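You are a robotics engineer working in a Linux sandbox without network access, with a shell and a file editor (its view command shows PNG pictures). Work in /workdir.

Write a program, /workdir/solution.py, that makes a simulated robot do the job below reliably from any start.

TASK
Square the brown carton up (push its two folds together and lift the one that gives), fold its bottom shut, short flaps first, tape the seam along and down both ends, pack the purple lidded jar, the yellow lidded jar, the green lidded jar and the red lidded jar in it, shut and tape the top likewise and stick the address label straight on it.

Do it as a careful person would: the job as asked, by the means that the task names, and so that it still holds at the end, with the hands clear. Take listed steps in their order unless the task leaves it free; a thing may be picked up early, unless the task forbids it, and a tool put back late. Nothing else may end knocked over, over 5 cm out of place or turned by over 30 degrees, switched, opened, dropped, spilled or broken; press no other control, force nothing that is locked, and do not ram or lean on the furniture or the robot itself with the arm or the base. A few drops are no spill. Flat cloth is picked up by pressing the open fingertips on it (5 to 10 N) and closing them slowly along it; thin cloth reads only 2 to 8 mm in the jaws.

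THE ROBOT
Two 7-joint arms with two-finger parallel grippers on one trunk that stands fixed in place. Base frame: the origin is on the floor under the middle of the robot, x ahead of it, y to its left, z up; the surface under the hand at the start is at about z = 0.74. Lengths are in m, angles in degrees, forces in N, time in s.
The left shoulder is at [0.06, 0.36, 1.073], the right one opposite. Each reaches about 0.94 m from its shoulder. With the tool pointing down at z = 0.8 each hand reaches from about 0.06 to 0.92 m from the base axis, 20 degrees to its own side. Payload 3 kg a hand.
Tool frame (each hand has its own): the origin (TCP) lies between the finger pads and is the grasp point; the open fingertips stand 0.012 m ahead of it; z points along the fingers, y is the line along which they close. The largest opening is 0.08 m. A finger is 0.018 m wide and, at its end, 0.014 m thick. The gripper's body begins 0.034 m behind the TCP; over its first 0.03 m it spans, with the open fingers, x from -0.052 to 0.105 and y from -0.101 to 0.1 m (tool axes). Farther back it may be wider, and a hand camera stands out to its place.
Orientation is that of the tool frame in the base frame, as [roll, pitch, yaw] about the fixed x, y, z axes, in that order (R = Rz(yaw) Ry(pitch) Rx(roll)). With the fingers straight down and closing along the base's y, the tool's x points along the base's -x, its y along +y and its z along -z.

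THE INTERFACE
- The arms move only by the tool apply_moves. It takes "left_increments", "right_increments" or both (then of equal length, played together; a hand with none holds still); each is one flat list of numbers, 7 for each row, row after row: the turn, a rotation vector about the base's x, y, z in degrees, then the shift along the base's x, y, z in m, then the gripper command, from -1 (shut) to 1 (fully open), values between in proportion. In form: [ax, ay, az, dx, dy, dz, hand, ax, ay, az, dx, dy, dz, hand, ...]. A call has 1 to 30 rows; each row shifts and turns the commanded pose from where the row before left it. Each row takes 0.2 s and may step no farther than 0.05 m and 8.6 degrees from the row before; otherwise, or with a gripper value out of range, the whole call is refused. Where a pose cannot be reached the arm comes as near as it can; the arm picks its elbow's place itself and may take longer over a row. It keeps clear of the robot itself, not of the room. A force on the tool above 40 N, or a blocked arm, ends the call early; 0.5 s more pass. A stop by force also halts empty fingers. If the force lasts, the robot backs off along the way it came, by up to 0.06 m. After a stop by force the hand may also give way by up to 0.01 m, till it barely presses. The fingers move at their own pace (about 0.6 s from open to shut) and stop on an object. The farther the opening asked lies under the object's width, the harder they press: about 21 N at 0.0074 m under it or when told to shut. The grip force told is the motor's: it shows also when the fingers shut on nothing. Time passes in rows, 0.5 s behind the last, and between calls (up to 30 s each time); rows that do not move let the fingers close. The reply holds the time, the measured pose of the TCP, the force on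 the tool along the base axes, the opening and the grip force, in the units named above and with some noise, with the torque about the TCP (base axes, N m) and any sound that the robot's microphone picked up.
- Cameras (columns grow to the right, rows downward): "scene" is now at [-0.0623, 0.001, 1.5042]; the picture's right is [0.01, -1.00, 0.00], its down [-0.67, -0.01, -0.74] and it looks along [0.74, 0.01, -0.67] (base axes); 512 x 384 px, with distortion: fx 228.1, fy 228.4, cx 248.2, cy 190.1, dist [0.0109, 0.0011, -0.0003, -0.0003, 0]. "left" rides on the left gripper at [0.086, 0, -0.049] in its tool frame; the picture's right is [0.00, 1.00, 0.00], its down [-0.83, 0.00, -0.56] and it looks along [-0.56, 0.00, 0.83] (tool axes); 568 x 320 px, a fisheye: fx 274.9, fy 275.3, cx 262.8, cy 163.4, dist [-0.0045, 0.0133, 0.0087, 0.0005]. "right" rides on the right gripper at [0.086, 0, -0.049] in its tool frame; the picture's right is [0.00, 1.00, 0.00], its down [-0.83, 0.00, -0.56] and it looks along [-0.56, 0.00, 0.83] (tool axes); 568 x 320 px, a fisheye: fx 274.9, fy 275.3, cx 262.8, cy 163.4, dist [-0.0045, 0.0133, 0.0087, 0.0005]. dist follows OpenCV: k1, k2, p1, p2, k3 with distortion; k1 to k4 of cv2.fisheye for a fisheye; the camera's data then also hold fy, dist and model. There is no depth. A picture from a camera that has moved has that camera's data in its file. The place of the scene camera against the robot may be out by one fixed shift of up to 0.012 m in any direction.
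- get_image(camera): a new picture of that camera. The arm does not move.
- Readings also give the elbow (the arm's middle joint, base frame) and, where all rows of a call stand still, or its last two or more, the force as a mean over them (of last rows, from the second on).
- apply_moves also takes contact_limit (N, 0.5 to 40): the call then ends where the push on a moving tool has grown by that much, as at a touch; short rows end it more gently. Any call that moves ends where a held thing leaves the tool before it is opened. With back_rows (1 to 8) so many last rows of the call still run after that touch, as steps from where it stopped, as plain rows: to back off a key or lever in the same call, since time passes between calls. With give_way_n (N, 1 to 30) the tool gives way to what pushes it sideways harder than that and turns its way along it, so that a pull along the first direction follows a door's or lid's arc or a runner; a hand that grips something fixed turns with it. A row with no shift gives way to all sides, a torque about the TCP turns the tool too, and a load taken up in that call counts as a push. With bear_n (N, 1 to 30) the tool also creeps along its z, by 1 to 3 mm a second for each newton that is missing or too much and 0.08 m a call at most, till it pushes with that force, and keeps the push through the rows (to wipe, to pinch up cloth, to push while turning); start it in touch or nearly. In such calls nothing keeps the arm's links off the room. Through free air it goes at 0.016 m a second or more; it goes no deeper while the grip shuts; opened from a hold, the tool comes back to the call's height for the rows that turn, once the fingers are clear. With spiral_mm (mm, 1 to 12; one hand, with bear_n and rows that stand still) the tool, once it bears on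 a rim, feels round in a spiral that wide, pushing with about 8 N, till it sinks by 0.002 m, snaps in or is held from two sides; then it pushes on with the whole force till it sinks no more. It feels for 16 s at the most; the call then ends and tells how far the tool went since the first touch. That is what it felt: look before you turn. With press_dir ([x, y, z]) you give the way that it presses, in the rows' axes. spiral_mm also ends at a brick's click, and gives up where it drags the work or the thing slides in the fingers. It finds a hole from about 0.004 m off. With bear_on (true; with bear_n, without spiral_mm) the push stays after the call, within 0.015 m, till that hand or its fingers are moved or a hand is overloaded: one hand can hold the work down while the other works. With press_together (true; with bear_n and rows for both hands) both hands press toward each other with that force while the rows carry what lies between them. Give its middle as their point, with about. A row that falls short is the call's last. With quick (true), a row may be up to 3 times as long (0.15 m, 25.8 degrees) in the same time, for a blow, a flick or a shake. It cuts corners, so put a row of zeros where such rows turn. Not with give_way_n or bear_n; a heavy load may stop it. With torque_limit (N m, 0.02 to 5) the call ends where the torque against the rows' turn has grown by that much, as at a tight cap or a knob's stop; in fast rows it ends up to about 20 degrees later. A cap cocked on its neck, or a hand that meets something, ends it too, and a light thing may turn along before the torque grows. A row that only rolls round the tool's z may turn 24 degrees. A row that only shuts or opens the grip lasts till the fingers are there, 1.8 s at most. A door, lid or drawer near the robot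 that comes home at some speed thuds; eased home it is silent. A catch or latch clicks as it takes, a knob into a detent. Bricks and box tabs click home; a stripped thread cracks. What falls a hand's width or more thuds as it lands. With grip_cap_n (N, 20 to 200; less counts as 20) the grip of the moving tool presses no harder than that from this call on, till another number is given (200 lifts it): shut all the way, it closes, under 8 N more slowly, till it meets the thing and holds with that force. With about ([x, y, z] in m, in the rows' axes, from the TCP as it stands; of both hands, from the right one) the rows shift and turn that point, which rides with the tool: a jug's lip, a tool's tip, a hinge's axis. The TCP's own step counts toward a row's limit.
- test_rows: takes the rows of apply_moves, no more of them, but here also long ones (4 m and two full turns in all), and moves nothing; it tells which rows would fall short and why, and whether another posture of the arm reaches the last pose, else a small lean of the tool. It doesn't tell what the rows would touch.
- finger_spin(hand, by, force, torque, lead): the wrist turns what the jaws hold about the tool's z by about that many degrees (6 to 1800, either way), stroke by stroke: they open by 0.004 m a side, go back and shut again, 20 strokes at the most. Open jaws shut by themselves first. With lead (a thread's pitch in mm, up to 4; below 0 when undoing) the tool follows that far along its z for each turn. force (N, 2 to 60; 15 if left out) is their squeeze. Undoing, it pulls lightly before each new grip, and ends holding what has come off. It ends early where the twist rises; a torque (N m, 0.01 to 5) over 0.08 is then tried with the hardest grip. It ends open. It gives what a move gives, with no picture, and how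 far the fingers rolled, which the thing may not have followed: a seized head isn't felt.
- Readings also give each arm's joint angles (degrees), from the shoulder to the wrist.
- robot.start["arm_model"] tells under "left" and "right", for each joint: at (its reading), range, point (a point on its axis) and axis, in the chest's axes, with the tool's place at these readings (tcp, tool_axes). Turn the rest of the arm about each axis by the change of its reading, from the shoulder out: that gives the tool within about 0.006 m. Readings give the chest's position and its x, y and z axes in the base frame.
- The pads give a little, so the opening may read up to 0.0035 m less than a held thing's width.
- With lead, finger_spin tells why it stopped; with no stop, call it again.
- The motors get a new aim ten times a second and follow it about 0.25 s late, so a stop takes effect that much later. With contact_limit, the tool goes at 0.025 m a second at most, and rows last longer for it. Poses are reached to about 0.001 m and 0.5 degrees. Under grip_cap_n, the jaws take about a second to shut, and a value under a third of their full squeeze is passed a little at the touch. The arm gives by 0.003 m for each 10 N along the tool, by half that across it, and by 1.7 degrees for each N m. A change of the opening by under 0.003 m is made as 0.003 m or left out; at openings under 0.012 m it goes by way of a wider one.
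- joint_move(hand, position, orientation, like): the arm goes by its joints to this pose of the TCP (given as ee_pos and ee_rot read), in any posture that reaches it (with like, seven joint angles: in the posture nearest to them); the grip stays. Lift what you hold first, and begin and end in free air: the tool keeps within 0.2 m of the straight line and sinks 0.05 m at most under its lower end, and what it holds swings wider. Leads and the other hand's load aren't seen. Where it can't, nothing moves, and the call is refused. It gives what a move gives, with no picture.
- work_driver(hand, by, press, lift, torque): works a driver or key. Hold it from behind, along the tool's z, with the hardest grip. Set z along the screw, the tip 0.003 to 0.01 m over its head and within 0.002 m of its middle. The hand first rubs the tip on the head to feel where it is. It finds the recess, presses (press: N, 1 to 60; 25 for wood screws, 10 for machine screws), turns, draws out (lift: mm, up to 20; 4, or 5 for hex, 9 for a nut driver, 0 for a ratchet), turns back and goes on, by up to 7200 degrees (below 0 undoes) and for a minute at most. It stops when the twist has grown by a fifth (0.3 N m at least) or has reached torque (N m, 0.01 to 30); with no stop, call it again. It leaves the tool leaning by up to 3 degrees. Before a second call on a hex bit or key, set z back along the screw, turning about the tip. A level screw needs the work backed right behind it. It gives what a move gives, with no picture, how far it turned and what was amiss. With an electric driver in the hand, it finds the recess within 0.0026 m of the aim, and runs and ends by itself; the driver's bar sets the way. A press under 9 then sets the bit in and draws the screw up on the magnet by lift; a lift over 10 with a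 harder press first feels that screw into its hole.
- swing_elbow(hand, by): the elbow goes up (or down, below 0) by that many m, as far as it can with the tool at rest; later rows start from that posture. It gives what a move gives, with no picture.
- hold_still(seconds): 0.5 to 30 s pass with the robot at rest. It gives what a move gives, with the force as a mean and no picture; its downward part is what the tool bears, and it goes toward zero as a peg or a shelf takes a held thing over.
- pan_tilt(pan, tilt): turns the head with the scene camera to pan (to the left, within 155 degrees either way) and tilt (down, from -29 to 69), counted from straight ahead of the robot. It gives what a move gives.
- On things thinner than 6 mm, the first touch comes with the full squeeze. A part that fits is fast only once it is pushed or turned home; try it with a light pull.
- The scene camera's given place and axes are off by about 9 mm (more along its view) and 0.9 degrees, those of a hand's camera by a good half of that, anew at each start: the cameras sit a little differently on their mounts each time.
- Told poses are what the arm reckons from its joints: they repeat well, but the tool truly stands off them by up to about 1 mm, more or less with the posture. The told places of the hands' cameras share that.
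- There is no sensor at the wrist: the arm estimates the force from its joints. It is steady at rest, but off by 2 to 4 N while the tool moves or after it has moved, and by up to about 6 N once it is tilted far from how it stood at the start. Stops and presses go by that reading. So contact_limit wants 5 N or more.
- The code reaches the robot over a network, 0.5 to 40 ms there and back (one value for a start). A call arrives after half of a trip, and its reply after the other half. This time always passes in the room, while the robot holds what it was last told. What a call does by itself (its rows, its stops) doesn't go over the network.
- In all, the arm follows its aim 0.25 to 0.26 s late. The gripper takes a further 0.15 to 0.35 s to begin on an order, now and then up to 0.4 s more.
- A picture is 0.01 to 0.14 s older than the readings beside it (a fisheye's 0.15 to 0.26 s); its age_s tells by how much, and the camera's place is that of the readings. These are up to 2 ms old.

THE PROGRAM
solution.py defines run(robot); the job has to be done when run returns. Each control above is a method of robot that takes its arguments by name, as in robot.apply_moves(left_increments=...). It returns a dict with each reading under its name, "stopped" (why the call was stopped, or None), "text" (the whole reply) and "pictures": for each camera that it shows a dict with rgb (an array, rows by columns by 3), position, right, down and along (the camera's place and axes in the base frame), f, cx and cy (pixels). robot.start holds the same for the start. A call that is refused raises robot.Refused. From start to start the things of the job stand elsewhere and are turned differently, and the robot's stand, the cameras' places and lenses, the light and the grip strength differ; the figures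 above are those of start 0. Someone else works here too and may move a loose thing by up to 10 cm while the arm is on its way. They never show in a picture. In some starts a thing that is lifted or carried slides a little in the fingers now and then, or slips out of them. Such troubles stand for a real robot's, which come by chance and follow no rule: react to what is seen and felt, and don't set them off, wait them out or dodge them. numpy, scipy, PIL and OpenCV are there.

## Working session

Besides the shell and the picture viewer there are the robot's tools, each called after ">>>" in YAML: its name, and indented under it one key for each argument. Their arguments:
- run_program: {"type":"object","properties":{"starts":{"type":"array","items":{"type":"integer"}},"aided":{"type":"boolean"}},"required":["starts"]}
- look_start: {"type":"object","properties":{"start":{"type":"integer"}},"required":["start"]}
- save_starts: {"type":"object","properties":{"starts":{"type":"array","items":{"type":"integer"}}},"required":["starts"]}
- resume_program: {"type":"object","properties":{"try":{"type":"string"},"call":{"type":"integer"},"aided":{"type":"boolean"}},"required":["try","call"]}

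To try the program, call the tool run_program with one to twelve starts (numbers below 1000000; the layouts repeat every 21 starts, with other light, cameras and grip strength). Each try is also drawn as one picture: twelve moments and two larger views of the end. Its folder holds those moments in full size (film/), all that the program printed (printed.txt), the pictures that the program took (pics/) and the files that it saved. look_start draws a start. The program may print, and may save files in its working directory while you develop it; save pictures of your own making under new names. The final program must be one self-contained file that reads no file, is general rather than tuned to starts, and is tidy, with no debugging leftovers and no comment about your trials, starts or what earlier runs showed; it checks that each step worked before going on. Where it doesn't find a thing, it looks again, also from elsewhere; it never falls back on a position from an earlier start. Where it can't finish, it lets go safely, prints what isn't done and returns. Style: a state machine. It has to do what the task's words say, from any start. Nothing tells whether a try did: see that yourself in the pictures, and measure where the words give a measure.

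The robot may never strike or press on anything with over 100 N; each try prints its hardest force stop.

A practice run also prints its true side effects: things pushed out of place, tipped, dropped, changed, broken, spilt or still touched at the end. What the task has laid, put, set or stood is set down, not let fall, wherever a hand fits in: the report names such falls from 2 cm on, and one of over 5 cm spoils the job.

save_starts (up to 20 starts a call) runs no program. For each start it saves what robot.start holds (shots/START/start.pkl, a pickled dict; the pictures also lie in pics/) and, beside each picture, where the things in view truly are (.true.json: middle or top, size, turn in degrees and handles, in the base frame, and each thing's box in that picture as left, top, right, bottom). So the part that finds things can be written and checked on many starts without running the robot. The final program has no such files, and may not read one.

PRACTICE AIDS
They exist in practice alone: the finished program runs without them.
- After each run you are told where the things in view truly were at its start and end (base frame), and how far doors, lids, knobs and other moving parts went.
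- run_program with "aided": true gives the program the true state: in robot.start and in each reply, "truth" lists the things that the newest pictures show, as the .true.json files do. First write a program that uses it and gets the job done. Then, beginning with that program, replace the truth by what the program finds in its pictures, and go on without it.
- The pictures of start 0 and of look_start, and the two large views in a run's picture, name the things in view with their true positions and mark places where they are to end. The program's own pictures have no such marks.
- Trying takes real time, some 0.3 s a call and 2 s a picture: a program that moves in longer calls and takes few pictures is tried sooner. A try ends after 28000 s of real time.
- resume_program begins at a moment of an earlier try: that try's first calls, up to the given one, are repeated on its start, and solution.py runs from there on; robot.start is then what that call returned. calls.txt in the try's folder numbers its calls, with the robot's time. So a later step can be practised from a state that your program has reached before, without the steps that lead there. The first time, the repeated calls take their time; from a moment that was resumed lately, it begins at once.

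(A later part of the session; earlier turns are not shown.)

```bash
cd /workdir; cat src/a_base.py
```

```text
"""Erects a flat carton, tapes its bottom, packs four jars, tapes its top and labels it."""
import collections
import contextlib
import functools
import itertools
import math

import cv2
import numpy as np
from scipy.optimize import least_squares
from scipy.spatial.transform import Rotation

# ---------------------------------------------------------------- geometry

X, Y, Z = np.eye(3)
HANDS = ("left", "right")
SIDE = {"left": 1, "right": -1}
OPEN, SHUT = 1.0, -1.0

TABLE = 0.74            # height of the table top
TIP = 0.012             # the fingertips stand this far ahead of the TCP
FINGER_HALF = 0.009     # half the width of a finger
FINGER_THICK = 0.014
WRIST = 0.207           # from the TCP to the wrist
UPRIGHT_REACH = 0.788   # from the shoulder, with the fingers straight down
SHOULDER = {h: np.array([0.06, SIDE[h] * 0.36, 1.073]) for h in HANDS}


def vec(*values):
    return np.array(values, float)


def unit(v):
    return np.asarray(v, float) / np.linalg.norm(v)


def sind(angle):
    return math.sin(math.radians(angle))


def cosd(angle):
    return math.cos(math.radians(angle))


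def rot(axis, angle):
    return Rotation.from_rotvec(unit(axis) * math.radians(angle)).as_matrix()


def heading(angle):
    return vec(cosd(angle), sind(angle), 0)


def level(point, z):
    return vec(point[0], point[1], z)


def frame(z, x):
    """Tool orientation with the fingers along z and the camera toward x."""
    z = unit(z)
    x = unit(x - z * np.dot(x, z))
    return np.column_stack([x, np.cross(z, x), z])


def leaning(outward, lean):
    """Fingers down, with the hand leaning to the side that its camera is on."""
    return frame(-Z * cosd(lean) - outward * sind(lean), outward)


def between(a, b, share):
    return (1 - share) * np.asarray(a, float) + share * np.asarray(b, float)


def of(hand, value):
    """A hand's value out of a pair for left and right, or the one value that both share."""
    return value if np.isscalar(value) else value[HANDS.index(hand)]


def opening(gap):
    """The gripper command for a gap between the fingers."""
    return gap / 0.04 - 1


DOWN = frame(-Z, -X)


class Setback(Exception):
    """A step did not have its effect."""


# ---------------------------------------------------------------- arms


class Arms:
    """Moves the hands through waypoints (position, orientation, grip); None keeps a value."""

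    def __init__(self, robot):
        self.robot = robot
        self.reading = dict(robot.start)
        self.aim = {h: self.pose(h) for h in HANDS}
        self.grip = {h: float(np.clip(opening(self.gap(h)), SHUT, OPEN)) for h in HANDS}
        self.sounds = []

    def pose(self, hand):
        turn = Rotation.from_euler("xyz", self.reading[hand + "_ee_rot"], degrees=True)
        return vec(*self.reading[hand + "_ee_pos"]), turn.as_matrix()

    def force(self, hand):
        return vec(*self.reading[hand + "_wrist_force"])

    def gap(self, hand):
        return self.reading[hand + "_finger_gap"]

    def holds(self, hand, width):
        return self.grip[hand] == SHUT and -min(0.005, width / 2) < self.gap(hand) - width < 0.012

    def call(self, control, **arguments):
        try:
            reply = getattr(self.robot, control)(**arguments)
        except self.robot.Refused as refusal:
            raise Setback(str(refusal)) from refusal
        self.reading.update(reply)
        self.sounds += [line for line in reply["text"].splitlines() if line.startswith("heard")]
        return reply

    def heard(self, sound):
        return any(sound in line for line in self.sounds)

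    def wait(self, seconds):
        self.call("hold_still", seconds=seconds)

    def go(self, left=None, right=None, step=0.04, turn=7.0, **options):
        """Returns True if the hands got through, False if a contact stopped them."""
        paths = {h: [w] if isinstance(w, tuple) else w for h, w in zip(HANDS, (left, right)) if w}
        rows, ends = self._rows(paths, step, turn)
        count = len(next(iter(rows.values())))
        for first in range(0, count, 30):
            part = {h + "_increments": np.ravel(rows[h][first:first + 30]).tolist() for h in rows}
            reply = self.call("apply_moves", **part, **options)
            short = [h for h in rows for line in reply["text"].splitlines()
                     if line.startswith(h) and "reach" in line]
            for h in rows:
                self.grip[h] = rows[h][min(first + 30, count) - 1][6]
            if reply["stopped"] or short:
                for h in rows:
                    self.aim[h] = self.pose(h)
                if reply["stopped"] and "contact_limit" in options and "left the tool" not in reply["stopped"]:
                    return False
                raise Setback(reply["stopped"] or f"the {short[0]} hand fell short of its aim")
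        for h in rows:
            self.aim[h] = ends[h][:2]
        return True

    def _rows(self, paths, step, turn):
        rows = {h: [] for h in paths}
        now = {h: (*self.aim[h], self.grip[h]) for h in paths}
        for i in range(max(map(len, paths.values()))):
            legs, count = {}, 1
            for h, path in paths.items():
                given = (path[i] if i < len(path) else ()) + (None,) * 3
                goal = tuple(old if new is None else new for old, new in zip(now[h], given))
                shift = goal[0] - now[h][0]
                spin = Rotation.from_matrix(goal[1] @ now[h][1].T).as_rotvec(degrees=True)
                count = max(count, math.ceil(np.linalg.norm(shift) / step - 1e-6),
                            math.ceil(np.linalg.norm(spin) / turn - 1e-6))
                legs[h], now[h] = (spin, shift), goal
            for h, (spin, shift) in legs.items():
                rows[h] += [[*(spin / count), *(shift / count), float(now[h][2])]] * count
        return rows, now

    def move(self, hand, path, **options):
        return self.go(**{hand: path}, **options)

    def both(self, path_of, **options):
        return self.go(**{h: path_of(h) for h in HANDS}, **options)

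    def shifted(self, hand, by):
        return (self.aim[hand][0] + by,)

    def bear_down(self, hand, path, force, **options):
        """Follows the path at whatever height keeps up the push."""
        self.move(hand, path, bear_n=force, press_dir=[0, 0, -1], **options)
        position, tool = self.aim[hand]
        self.aim[hand] = (level(position, self.pose(hand)[0][2]), tool)

    def realign(self, hand):
        """A free hand rests on its aim; where the reckoned aim has drifted off, the reading replaces it."""
        position, tool = self.pose(hand)[0], self.aim[hand][1]
        if np.linalg.norm(position - self.aim[hand][0]) > 0.002:
            self.aim[hand] = (position, tool)

    def set_grip(self, hand, grip):
        self.move(hand, [(None, None, grip)] * 4)

    def swing(self, hand, position, orientation, like):
        """Goes by the joints, into the posture nearest to `like`."""
        angles = Rotation.from_matrix(orientation).as_euler("xyz", degrees=True)
        reply = self.call("joint_move", hand=hand, position=position.tolist(),
                          orientation=angles.tolist(), like=list(like))
        self.aim[hand] = self.pose(hand) if reply["stopped"] else (position, orientation)
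        if reply["stopped"]:
            raise Setback(reply["stopped"])


# ---------------------------------------------------------------- the things

CARD = 0.0036           # thickness of the board
HALF_LENGTH = 0.0968    # from the carton's middle to a short flap's hinge
HALF_WIDTH = 0.0718     # from the carton's middle to a long flap's hinge
WALL = 0.101
FLAP = 0.07
FLAPS = ("left", "right", "near", "far")
SPLAYED, FOLDED = -40, 25     # flaps that rest beyond these angles count as bent out or in
LONG_FLAP = {"left": "left", "right": "right"}      # the flaps that each hand works
SHORT_FLAP = {"left": "near", "right": "far"}


class Flat:
    """The carton on its side; the middle of its lowest long wall is at `middle`."""

    def __init__(self, middle, yaw, angle=2.0):
        self.middle, self.yaw, self.angle = level(middle, 0), yaw, angle
        self.turn = rot(Z, yaw)

    def at(self, x, y, z):
        """x runs along the tube from the bottom flaps to the top flaps, y toward the left fold."""
        return self.middle + self.turn @ vec(x, y, z)


class Carton:
    """The standing carton: u runs along its seam, away from the robot, and v to the left of it."""

    def __init__(self, middle, yaw, upright, skew=0.0, flaps=None, shut=False):
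        self.yaw, self.upright, self.skew, self.shut = yaw, upright, skew, shut
        self.lid = level(middle, TABLE + WALL + CARD + (0 if upright else 0.0687))
        self.u, self.v = heading(yaw), heading(yaw + 90)
        self.flaps = flaps or dict.fromkeys(FLAPS, 0.0)

    def at(self, u, v, z):
        """A point measured from the middle of the shut upper face."""
        return self.lid + u * self.u + v * self.v + z * Z

    def locate(self, point):
        return (point - self.lid) @ self.u, (point - self.lid) @ self.v

    def contains(self, point):
        return all(np.abs(self.locate(point)) < (HALF_LENGTH, HALF_WIDTH))

    def hinge(self, flap):
        """The middle of an upper flap's hinge, and the way outward from its wall."""
        outward = {"left": self.v, "right": -self.v, "far": self.u, "near": -self.u}[flap]
        if flap in ("left", "right"):
            return self.lid + HALF_WIDTH * outward - CARD / 2 * Z, outward
        return self.lid + HALF_LENGTH * outward - 1.5 * CARD * Z, outward

    def on_flap(self, flap, angle, radius, face, lean, clear=0.0):
        """Fingertip on the outer (+1) or inner (-1) face of a flap; angles count inward from upright."""
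        hinge, outward = self.hinge(flap)
        along = cosd(angle) * Z - sind(angle) * outward
        normal = cosd(angle) * outward + sind(angle) * Z
        tool = leaning(outward, lean)
        return hinge + radius * along + face * (0.011 + clear) * normal - 0.003 * tool[:, 2], tool

    def at_rim(self, flap, angle, lap, lean):
        """The finger's side against the free edge of a splayed flap, its tip `lap` below that edge."""
        hinge, outward = self.hinge(flap)
        tool = leaning(outward, lean)
        rim = hinge + FLAP * (cosd(angle) * Z - sind(angle) * outward)
        return rim + (FINGER_HALF + 0.0015) * tool[:, 0] + (lap - TIP) * tool[:, 2], tool


class Gun:
    """The tape gun, placed by its handle's middle; x runs to its nose, and z is up while it lies on its plate."""

    def __init__(self, handle, yaw, pitch=0.0, roll=0.0):
        self.handle, self.pitch, self.roll = handle, pitch, roll
        self.yaw = (yaw + 145) % 360 - 145      # counted the way round that the wrist can follow
        self.turn = rot(Z, yaw) @ rot(Y, pitch) @ rot(X, roll)
        self.quarters = (round(roll / 90) + 1) % 4 - 1      # 0: on its plate, 2: on its roll, else on edge

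    def at(self, point):
        return self.handle + self.turn @ point

    def near(self, other, distance, angle):
        return (np.linalg.norm(self.at(GUN_HOLD) - other.at(GUN_HOLD)) < distance
                and abs(self.yaw - other.yaw) < angle)


GUN_HOLD = vec(0.043, 0, -0.003)       # points of the tape gun
GUN_WAIST = vec(0.012, 0, 0)
GUN_TAIL = vec(-0.043, 0, 0)
GUN_ROLL = vec(0.1265, 0.028, 0)
GUN_ROLLER = vec(0.232, -0.033, 0)
GUN_NOSE = vec(0.2445, -0.033, -0.029)
GUN_PLATE = vec(*[(x, y, -0.028) for x, y in ((0.054, 0.039), (0.159, 0.039), (0.239, -0.032), (0.234, -0.041),
                                              (0.157, -0.027), (0.054, -0.017), (0.054, 0.039))])
ROLL_RADIUS, ROLLER_RADIUS = 0.054, 0.0125
HANDLE = vec(0.12, 0.022, 0.034)
GUN_WEIGHT = 3.7
LID_RADIUS, JAR_HEIGHT = 0.025, 0.064
BOARD_TOP, FEEDER_TOP = TABLE + 0.01, TABLE + 0.075
JARS = ("purple", "yellow", "green", "red")
LABEL_LENGTH, LABEL_WIDTH = 0.114, 0.076
```

```bash
cd /workdir; sed -n 1,460p src/c_job.py
```

```text
# ---------------------------------------------------------------- the job

# Where the carton stands, bottom up and upright, to have both ends of its seam in reach of the tape gun:
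# its middle's distance from the table's front edge, its y and the seam's heading.
WORK_SPOT = {False: (0.103, -0.064, -6.0), True: (0.09, -0.075, -4.0)}
OVERHEAD = 1.05         # the TCP clears all things at this height
SQUARE = 72.0           # walls that rest at this angle are pushed square by their flaps

GUN_DROOP = 16.0        # the gun sags in the fingers by this angle when it is lifted
GUN_TOOL = rot(Y, -GUN_DROOP) @ DOWN    # the tool's orientation in the gun's axes
ROLLER_PUSH = 7.5       # the tape sticks under this force
AT_WALL = HALF_LENGTH + CARD / 2 + ROLLER_RADIUS    # where the roller touches an end wall
# How far ahead of its resting place and how high the handle's end goes while the gun's nose trails on the table.
TRAIL = ((0.2, 0.335), (0.08, 0.305), (-0.01, 0.277), (-0.09, 0.22), (-0.12, 0.16), (-0.09, 0.09), (0, 0.03))

JAR_PINCH = 0.013       # the fingers take this much of a lid, so that the hand stays above the carton's rim
LID_HOLD = 0.024        # a fallen jar is held this far from its middle,
LID_LEAN = 15.0         # with the hand leaning toward its lid
JAR_PLACES = dict(zip(JARS, ((-0.04, -0.031), (-0.04, 0.031), (0.033, -0.031), (0.033, 0.031))))
RIGHT_ASIDE = (vec(0.55, -0.33, 1.0), DOWN)

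LABEL_PINCH = 0.014
LABEL_PLACE = (-0.004, -0.028)

# Where the hands look from, as x, y, z and a turn about the vertical, and the middle and reach of their searches.
SURVEY = ((0.52, 0.3, 1.03, 0), (0.62, 0.24, 0.93, 70), (0.56, 0.33, 0.88, 0), (0.62, 0.42, 0.93, -70),
          (0.6, 0.2, 1.03, -20))
GUN_VIEWS = ((0.6, -0.42, 1.0, 0), (0.66, -0.45, 1.08, 40), (0.47, -0.4, 1.08, 0), (0.72, -0.26, 1.1, 0),
             (0.76, -0.28, 1.04, 70))
JAR_VIEWS = ((0.68, 0.24, 0.98, 0), (0.6, 0.4, 1.0, 0), (0.7, 0.3, 1.06, -50), (0.66, 0.1, 1.06, 0))
LABEL_VIEWS = ((0.66, -0.29, 0.98, 0), (0.66, -0.36, 1.06, 0), (0.7, -0.2, 1.06, 0))
JAR_AREA = (vec(0.76, 0.29, 0), 0.28)
LABEL_AREA = (vec(0.82, -0.29, FEEDER_TOP), 0.15)

# Joint angles that tell joint_move which of the arm's postures to take.
PLAIN_POSTURE = {"left": (-20, 15, 0, 110, 0, 55, -20), "right": (10, 15, 0, 110, 0, 55, 10)}
CLASP_POSTURE = {"left": (10, 52, 12, 86, 61, 62, -130), "right": (-11, 33, 21, 121, 90, 43, -148)}
PINCH_POSTURE = (65, 54, -7, 116, -118, 80, 84)
JAR_POSTURE = (-4, 40, 1, 119, 96, 71, 21)
LABEL_POSTURE = (-50, 57, 58, 108, -135, 25, 10)

PATIENCE = {"take_stock": 36, "recover": 12, "seize_gun": 15}     # visits to a state per stage of the job

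Load = collections.namedtuple("Load", "name hand width origin")


class Job:
    """The state machine: each state is a method that does one step and names the next state."""

    def __init__(self, robot):
        self.arms = Arms(robot)
        self.eyes = Eyes(self.arms)
        self.state, self.visits = "survey", collections.Counter()
        self.edge = self.flat = self.carton = None
        self.gun = self.gun_home = self.load = self.jar_foot = None
        self.jut = self.hanging = 0.0
        self.gun_astray = self.taped = self.labelled = False
        self.packed = []

    def work(self):
        while self.state != "done":
            try:
                self.state = self.step()
            except Setback as trouble:
                print(f"Setback in {self.state}: {trouble}")
                self.state = "done" if self.state == "give_up" else "recover"

    def step(self):
        stage = (self.state, self.carton is not None and self.carton.upright, len(self.packed))
        self.visits[stage] += 1
        if self.visits[stage] > PATIENCE.get(self.state, 6):
            return "give_up"
        return getattr(self, self.state)()

    def recover(self):
        """Goes on with what a hand still holds, or else clears the hands and looks at how things stand."""
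        arms, load = self.arms, self.load
        arms.wait(1)
        if load is None or not arms.holds(load.hand, load.width):
            self.load = None
            self.withdraw()
            return "take_stock" if self.carton else "size_up" if self.edge else "survey"
        with contextlib.suppress(Setback):
            arms.move(load.hand, arms.shifted(load.hand, 0.12 * Z), step=0.015)
        if load.name.split()[0] in JARS:
            arms.go(left=(vec(0.6, 0.25, 0.98),), step=0.025)
            self.hover("right")
            arms.go(right=RIGHT_ASIDE)
            return "put_jar"
        return {"carton": "stand_carton", "fallen jar": "stand_jar", "tape gun": "return_gun",
                "stray gun": "bring_gun"}[load.name]

    def withdraw(self):
        arms = self.arms
        arms.both(lambda h: [(None, None, min(OPEN, opening(arms.gap(h) + 0.012)))] * 4)
        for hand in HANDS:
            position, tool = arms.aim[hand]
            clear = position - 0.04 * tool[:, 2]
            if position[2] < OVERHEAD - 0.03:
                with contextlib.suppress(Setback):      # a stretched arm rises as far as it can
                    arms.move(hand, [(clear,), (level(clear, OVERHEAD),)], step=0.02)
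        for hand in HANDS:
            arms.swing(hand, vec(0.52, SIDE[hand] * 0.3, OVERHEAD), DOWN, PLAIN_POSTURE[hand])

    def give_up(self):
        upright = self.carton is not None and self.carton.upright
        steps = {"squaring the carton up": self.carton is not None,
                 "shutting and taping the bottom": upright or self.taped,
                 **{f"packing the {colour} jar": colour in self.packed for colour in JARS},
                 "shutting and taping the top": upright and self.taped,
                 "putting the tape gun back": not self.gun_astray,
                 "sticking the label on straight": self.labelled}
        print("Not done: " + "; ".join(step for step, done in steps.items() if not done))
        if self.load:
            hand, (position, tool) = self.load.hand, self.load.origin
            self.arms.move(hand, [(position + 0.15 * Z, tool), (position + 0.02 * Z,)], step=0.02)
            self.set_down(position)
        self.withdraw()
        return "done"

    # ---- holding

    def grasp(self, name, hand, width):
        """Shuts the hand on a thing and lifts it a little, to see that it holds."""
        arms = self.arms
        arms.set_grip(hand, SHUT)
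        if not arms.holds(hand, width):
            raise Setback(f"the fingers have not taken the {name}")
        self.load = Load(name, hand, width, arms.aim[hand])
        arms.move(hand, arms.shifted(hand, 0.03 * Z), step=0.01)

    def set_down(self, place):
        """Lowers the load till it is there or stands on something, and lets it go."""
        _, hand, width, _ = self.load
        self.arms.move(hand, (place,), step=0.004, contact_limit=12)
        self.load = None
        self.arms.set_grip(hand, opening(min(0.06, width + 0.026)))

    # ---- looking

    def survey(self):
        """Shows each hand's camera its side of the table from several sides, to learn how it truly sits."""
        arms, views = self.arms, {h: [] for h in HANDS}
        for x, y, z, turn in SURVEY:
            arms.both(lambda h: (vec(x, SIDE[h] * y - 0.03, z), rot(Z, SIDE[h] * turn) @ DOWN, OPEN))
            for view, hand in zip(self.eyes.shoot(*HANDS), HANDS):
                views[hand].append(view)
        if not all(self.eyes.calibrate(hand, views[hand]) for hand in HANDS):
            raise Setback("the pictures of the table do not agree")
        self.edge = self.eyes.table_edge(views["left"] + views["right"])
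        self.flat = Flat(vec(self.edge + 0.17, 0.01, 0), 0.0)
        return "size_up"

    def find(self, name, finder, *viewpoints):
        """Looks from one viewpoint after the other, each the poses of one or both hands, till the thing is seen."""
        arms = self.arms
        for poses in viewpoints:
            arms.go(**{h: [(level(arms.aim[h][0], max(position[2], arms.aim[h][0][2])),), (position, tool, OPEN)]
                       for h, (position, tool) in poses.items()})
            found = finder(self.eyes.shoot(*poses))
            for hand in poses:
                arms.realign(hand)
            if found is not None:
                return found
        raise Setback(f"the {name} is not to be seen")

    def scan(self, name, finder, hand, spots):
        return self.find(name, finder, *({hand: (vec(x, y, z), rot(Z, turn) @ DOWN)} for x, y, z, turn in spots))

    def size_up(self):
        """Looks at the lying carton and names the step that is due."""
        guess = self.flat
        self.flat = flat = self.find(
            "flat carton", lambda views: self.eyes.flat(views, guess),
            *({h: (guess.at(-0.04, SIDE[h] * 0.13 - 0.06, z), leaning(heading(SIDE[h] * turn), 0)) for h in HANDS}
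              for z, turn in ((0.97, 110), (1.08, 130))))
        off = np.abs(flat.middle - self.at_edge().middle)
        if flat.angle < 14:
            return "square_up" if off.max() < 0.013 and abs(flat.yaw) < 5 else "draw_near"
        return "pinch_flap" if off[0] < 0.025 and off[1] < 0.06 and abs(flat.yaw) < 12 else "draw_near"

    def hover(self, *hands):
        """Raises the hands beside the standing carton, their cameras toward it, and finds it."""
        for _ in range(3):
            guess = self.carton
            self.carton = self.find(
                "carton", lambda views: self.eyes.carton(views, guess),
                *({h: (guess.at(-0.03, SIDE[h] * aside, z), leaning(SIDE[h] * guess.v, lean)) for h in hands}
                  for aside, z, lean in ((0.09, 0.14, 5), (0.14, 0.22, 0))))
            if np.linalg.norm(self.carton.lid - guess.lid) < 0.03:
                break
        return self.carton

    def take_stock(self):
        """Looks at the standing carton and names the step that is due."""
        carton = self.hover(*HANDS)
        long, short = ([carton.flaps[flap] for flap in pair.values()] for pair in (LONG_FLAP, SHORT_FLAP))
        if self.gun_astray:
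            return "seize_gun"
        if self.taped:
            return "fetch_label" if carton.upright else "turn_over"
        if carton.shut:
            return "check_tape"
        if carton.upright and len(self.packed) < len(JARS):
            if max(long + short) > SPLAYED:
                return "splay_long" if max(long) > SPLAYED else "splay_short"
            self.packed = [colour for colour in JARS if self.eyes.in_carton(self.eyes.latest, colour, carton)]
            if len(self.packed) < len(JARS):
                return "take_jar"
        if min(long) > FOLDED:
            return "hold_shut"
        if min(short) > FOLDED:
            return "fold_long"
        if max(long) > SPLAYED:
            return "splay_long"
        return "raise_short" if min(short) < -FOLDED else "fold_short"

    def expect(self, flaps, angle):
        self.carton.flaps.update(dict.fromkeys(flaps.values(), angle))
        return "take_stock"

    # ---- squaring up

    def at_edge(self, angle=2.0):
        return Flat(vec(self.edge + 0.06, 0, 0), 0.0, angle)

    def on_work_spot(self, upright):
        inset, y, yaw = WORK_SPOT[upright]
        return Carton(vec(self.edge + inset, y, 0), yaw, upright)

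    def draw_near(self):
        """Slides the lying carton square to the table's edge, till its bottom flaps overhang it."""
        arms, flat, goal = self.arms, self.flat, self.at_edge(self.flat.angle)
        angle = flat.angle if flat.angle > 45 else 2.0
        spot, top = (-0.01, -0.015 - 0.07 * cosd(angle)), TABLE + 2 * CARD + 0.14 * sind(angle) + TIP
        arms.go(left=(vec(0.6, 0.25, 0.97),),
                right=[(flat.at(*spot, top + 0.1), flat.turn @ DOWN, OPEN), (flat.at(*spot, top + 0.011),)])
        arms.go(right=(flat.at(*spot, top - 0.006),), step=0.005)
        arms.go(right=(goal.at(*spot, top - 0.006), DOWN), step=0.015, turn=3)
        self.flat = goal
        return "size_up"

    def square_up(self):
        """Pushes the two folds together and lifts the right one, which gives."""
        arms, flat = self.arms, self.flat

        def left_tip(lean, squeeze):
            tool = flat.turn @ rot(X, -lean) @ DOWN
            return flat.at(0, 0.1237 - squeeze, TABLE - 0.0002) - tool @ vec(0, FINGER_THICK, TIP), tool

        def right_tip(angle, squeeze):
            height = TABLE + TIP + 0.0013 + 0.14 * (sind(angle) - 0.035)
            return flat.at(0, -0.109 - 0.14 * cosd(angle) + squeeze, height), flat.turn @ DOWN

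        arms.go(left=(flat.at(0, 0.125, 0.8), flat.turn @ DOWN, SHUT),
                right=(flat.at(0, -0.265, 0.8), flat.turn @ DOWN, SHUT))
        for left, right, step in ((0.762, 0.762, 0.02), (0.7545, 0.7545, 0.003), (0.7515, 0.7533, 0.001)):
            arms.go(left=(flat.at(0, 0.12, left),), right=(flat.at(0, -0.26, right),), step=step)
        squeeze = 0.0
        for _ in range(12):
            arms.go(left=left_tip(0, squeeze), right=right_tip(2, squeeze), step=0.004)
            push = (arms.force("left") - arms.force("right")) @ flat.turn[:, 1] / 2
            if push > 26:
                break
            squeeze += min(0.005, (29 - push) / 4000)
        for angle, lean, share in ((6, 0, 1), (12, 0, 1), (20, 0, 0.8), (30, 12, 0.5), (42, 19, 0.4), (55, 24, 0.35)):
            arms.go(left=left_tip(lean, squeeze * share), right=right_tip(angle, squeeze * share), step=0.005, turn=2)
        arms.wait(3)
        arms.go(right=[right_tip(angle, 0) for angle in (50, 40, 30, 22)], step=0.01)
        arms.go(left=arms.shifted("left", flat.turn @ vec(0, 0.02, 0.01)),
                right=arms.shifted("right", flat.turn @ vec(0, -0.03, 0)))
        flat.angle = 22.0
        return "size_up"

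    def pinch_flap(self):
        """Takes the carton by its lowest flap, where that overhangs the table."""
        arms, flat = self.arms, self.flat
        pinch, back = flat.at(-0.1055, -0.015, TABLE + CARD / 2), -flat.turn[:, 0]
        arms.go(left=(vec(0.45, 0.1, 0.95), DOWN, opening(0.016)), right=(flat.at(-0.05, -0.28, 0.95), DOWN))
        arms.swing("left", pinch + 0.06 * back + 0.03 * Z, flat.turn @ frame(X, Y), PINCH_POSTURE)
        arms.go(left=(pinch + 0.04 * back,))
        arms.go(left=(pinch,), step=0.015)
        arms.set_grip("left", SHUT)
        if not arms.holds("left", CARD):
            raise Setback("the flap is not between the fingers")
        return "crease" if flat.angle < SQUARE else "upend"

    def crease(self):
        """Bends the walls past square and holds them there, so that they stay square."""
        arms, flat = self.arms, self.flat

        def on_wall(angle):
            if angle < 90:
                return (flat.at(-0.02, -0.112 - 0.14 * cosd(angle), 0.754 + max(0.0, 0.14 * sind(angle) - 0.025)),)
            return (flat.at(-0.02, -0.110 - 0.11 * cosd(angle), 0.754 + 0.11 * sind(angle) + (angle - 90) / 20000),)

        arms.go(right=[(flat.at(-0.02, -0.27, 0.92), flat.turn @ DOWN, SHUT), (flat.at(-0.02, -0.26, 0.775),)])
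        arms.go(right=[on_wall(angle) for angle in (20, 30, 42, 55, 70, 85, 100, 112, 125, 132)], step=0.015)
        arms.wait(25)
        arms.go(right=[on_wall(angle) for angle in (120, 100, 80, 70)], step=0.03)
        flat.angle = 86.0
        flat.angle = self.find("opened carton", lambda views: self.eyes.flat(views, flat),
                               *({"right": (flat.at(-0.04, y, z), leaning(heading(-110), 0))}
                                 for y, z in ((-0.16, 1.05), (-0.25, 1.0)))).angle
        return "crease" if flat.angle < SQUARE else "upend"

    def upend(self):
        """Swings the carton up, till it hangs from the flap."""
        arms, flat = self.arms, self.flat
        pinch, tool = arms.aim["left"]
        ahead, across = flat.turn[:, 0], flat.turn[:, 1]
        arms.go(right=(vec(0.55, -0.44, 1.0), DOWN))
        self.grasp("carton", "left", CARD)
        arms.go(left=[(pinch + 0.06 * sind(a) * ahead + (0.04 + 0.226 * sind(a)) * Z, rot(across, a) @ tool)
                      for a in range(0, 91, 15)])
        return "stand_carton"

    def stand_carton(self):
        """Stands the carton, bottom up, on the work spot."""
        carton = self.on_work_spot(upright=False)
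        place = carton.at(0.007, -HALF_WIDTH, 0.0572)
        self.arms.go(left=(place + 0.04 * Z, frame(-Z, -carton.u)))
        self.arms.go(left=(place + 0.015 * Z,), step=0.01)
        self.carton = carton
        self.set_down(place)
        return "take_stock"

    # ---- flaps

    def press_flaps(self, flaps, angles, radius, face, lean, grip, step=0.015):
        """Takes both hands' fingertips along with their flaps; a pair gives left's and right's value."""
        self.arms.both(lambda h: [self.carton.on_flap(flaps[h], of(h, a), radius, face, of(h, lean)) + (grip,)
                                  for a in angles], step=step)

    def over_flaps(self, goal_of, grip):
        """Brings both hands over their goals beside the flaps, well apart on the way, and lowers them."""
        carton = self.carton

        def path(hand):
            position, tool = goal_of(hand)
            above = level(position, carton.lid[2] + 0.11)
            away = level(position - carton.lid, 0)
            wide = above + max(0.0, 0.125 - np.linalg.norm(away)) * unit(away)
            return [(wide, tool, grip), (above,)]

        self.arms.both(path)
        self.arms.both(goal_of, step=0.02)

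    def bend_out(self, flaps, lean, last_lean, farthest):
        carton = self.carton
        self.over_flaps(lambda h: carton.on_flap(flaps[h], max(0, carton.flaps[flaps[h]]),
                                                 0.055, -1, of(h, lean), 0.005), SHUT)
        for angle, share in ((-20, 0.25), (-45, 0.75), (-70, 1), (-90, 1)):
            self.press_flaps(flaps, (angle + 10, angle), 0.052, -1, between(lean, last_lean, share), SHUT)
        self.press_flaps(flaps, [between((-90, -90), farthest, 0.5), farthest], 0.052, -1, last_lean, SHUT)
        self.arms.wait(8)
        self.press_flaps(flaps, (-90, -70, -45), 0.052, -1, last_lean, SHUT, step=0.02)

    def splay_long(self):
        """Bends the long flaps outward, out of the way of the short ones and of the hand that packs."""
        upright = self.carton.upright
        self.bend_out(LONG_FLAP, (20, 20), (0, 0), (-118, -118) if upright else (-90, -90))
        return self.expect(LONG_FLAP, -70 if upright else -52)

    def splay_short(self):
        self.bend_out(SHORT_FLAP, (26, 8), (22, 0), (-125, -102))
        return self.expect(SHORT_FLAP, -65)

    def beside(self, flap, lean):
        """Where a finger can come down outside a splayed flap without meeting it."""
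        position, tool = self.carton.at_rim(flap, -78, 0.036, lean)
        return position + (0.012 + 0.036 * sind(max(lean, 0))) * self.carton.hinge(flap)[1], tool

    def catch(self, flap, lean, last_lean):
        """The path on which a finger comes from outside against a splayed flap's edge and raises it."""
        return [self.carton.at_rim(flap, angle, lap, between(lean, last_lean, share))
                for angle, lap, share in ((-78, 0.036, 0), (-66, 0.034, 0), (-55, 0.031, 0.15), (-42, 0.027, 0.4),
                                          (-30, 0.023, 0.7), (-15, 0.018, 1))]

    def raise_short(self):
        lean = (20, -14)
        self.over_flaps(lambda h: self.beside(SHORT_FLAP[h], of(h, lean)), SHUT)
        self.arms.both(lambda h: self.catch(SHORT_FLAP[h], of(h, lean), of(h, (24, 4))), step=0.01)
        self.press_flaps(SHORT_FLAP, (0, 20), 0.052, 1, (27, 7), SHUT, step=0.01)
        self.press_flaps(SHORT_FLAP, (35, 50), 0.052, 1, (34, 10), SHUT, step=0.01)
        self.arms.wait(3)
        self.press_flaps(SHORT_FLAP, (30, 10, -10), 0.055, 1, (28, 6), SHUT)
        return self.expect(SHORT_FLAP, 6)

    def fold_short(self):
        """Open fingers, held square, also push the carton square; the hands lean out to keep the wrists apart."""
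        grip = opening(0.06)
        self.over_flaps(lambda h: self.carton.on_flap(SHORT_FLAP[h], min(0, self.carton.flaps[SHORT_FLAP[h]]),
                                                      0.057, 1, of(h, (22, 1)), 0.012), grip)
        for angles, radius, lean in (((10, 20, 33), 0.052, (28, 8)), ((45, 58, 70), 0.05, (37, 13)),
                                     ((82,), 0.048, (39, 15)), ((92, 100), 0.045, (40, 16))):
            self.press_flaps(SHORT_FLAP, angles, radius, 1, lean, grip, step=0.01)
        self.arms.wait(8)
        self.press_flaps(SHORT_FLAP, (75, 50), 0.05, 1, (38, 13), grip, step=0.02)
        return self.expect(SHORT_FLAP, 55)

    def fold_one(self, hand, most_lean):
        arms, carton, flap = self.arms, self.carton, LONG_FLAP[hand]
        start, tool = self.beside(flap, 14)
        arms.move(hand, (level(start, carton.lid[2] + 0.08), tool, SHUT))
        arms.move(hand, (start,), step=0.02)
        arms.move(hand, self.catch(flap, 14, 14), step=0.01)
        for angle, radius, share in ((0, 0.055, 0.4), (24, 0.05, 0.6), (36, 0.05, 0.72), (50, 0.048, 0.86),
                                     (65, 0.046, 1), (80, 0.045, 1), (90, 0.045, 1)):
            arms.move(hand, carton.on_flap(flap, angle, radius, 1, share * most_lean), step=0.008)

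    def fold_long(self):
        """One hand holds both short flaps down while the other folds a long one onto them."""
        arms, carton = self.arms, self.carton
        tool = leaning(-carton.v, 3)
        arms.go(left=(carton.at(0, 0.16, 0.12),), right=(carton.at(0, -0.052, 0.08), tool, OPEN))
        arms.go(right=(carton.at(0, -0.052, 0.001),), step=0.008)
        self.fold_one("left", 38)
        arms.go(right=(carton.at(0, -0.072, 0.07),))
        self.fold_one("right", 34)
        arms.wait(10)
        self.press_flaps(LONG_FLAP, (70, 50), 0.045, 1, 34, SHUT, step=0.02)
        return self.expect(LONG_FLAP, 45)

    # ---- taping

    def press_down(self, hand, force, most):
        """Lowers a hand that is about to touch till it bears down with that force."""
        arms = self.arms
        rest, depth = arms.force(hand)[2], 0.0
        while depth < most:
            missing = force - (arms.force(hand)[2] - rest)
            if missing < 2:
                return
            stride = min(0.008, missing / 1800)
            depth += stride
            arms.move(hand, arms.shifted(hand, -stride * Z), step=0.004)
        if arms.force(hand)[2] - rest < force / 2:
            raise Setback("nothing is under the hand")

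    def hold_shut(self):
        """The left hand presses both long flaps down, a finger on each, and so also holds the carton in place."""
        arms, carton = self.arms, self.carton
        tool = leaning(-carton.u, 20)
        arms.go(left=[(carton.at(-0.06, 0.05, 0.12), None, OPEN), (carton.at(-0.06, 0, 0.085), tool)],
                right=[(carton.at(-0.03, -0.25, 0.14),), (level(vec(0.6, -0.42, 0), 1.0), DOWN)])
        arms.go(left=(carton.at(-0.06, 0, 0.02),), step=0.008)
        self.press_down("left", 20, 0.03)
        return "take_gun"

    def find_gun(self):
        views = []

        def finder(latest):
            views.extend(latest)
            return self.eyes.gun(latest) if len(views) < len(GUN_VIEWS) else self.eyes.gun(views, fallen=True)

        return self.scan("tape gun", finder, "right", GUN_VIEWS)
```

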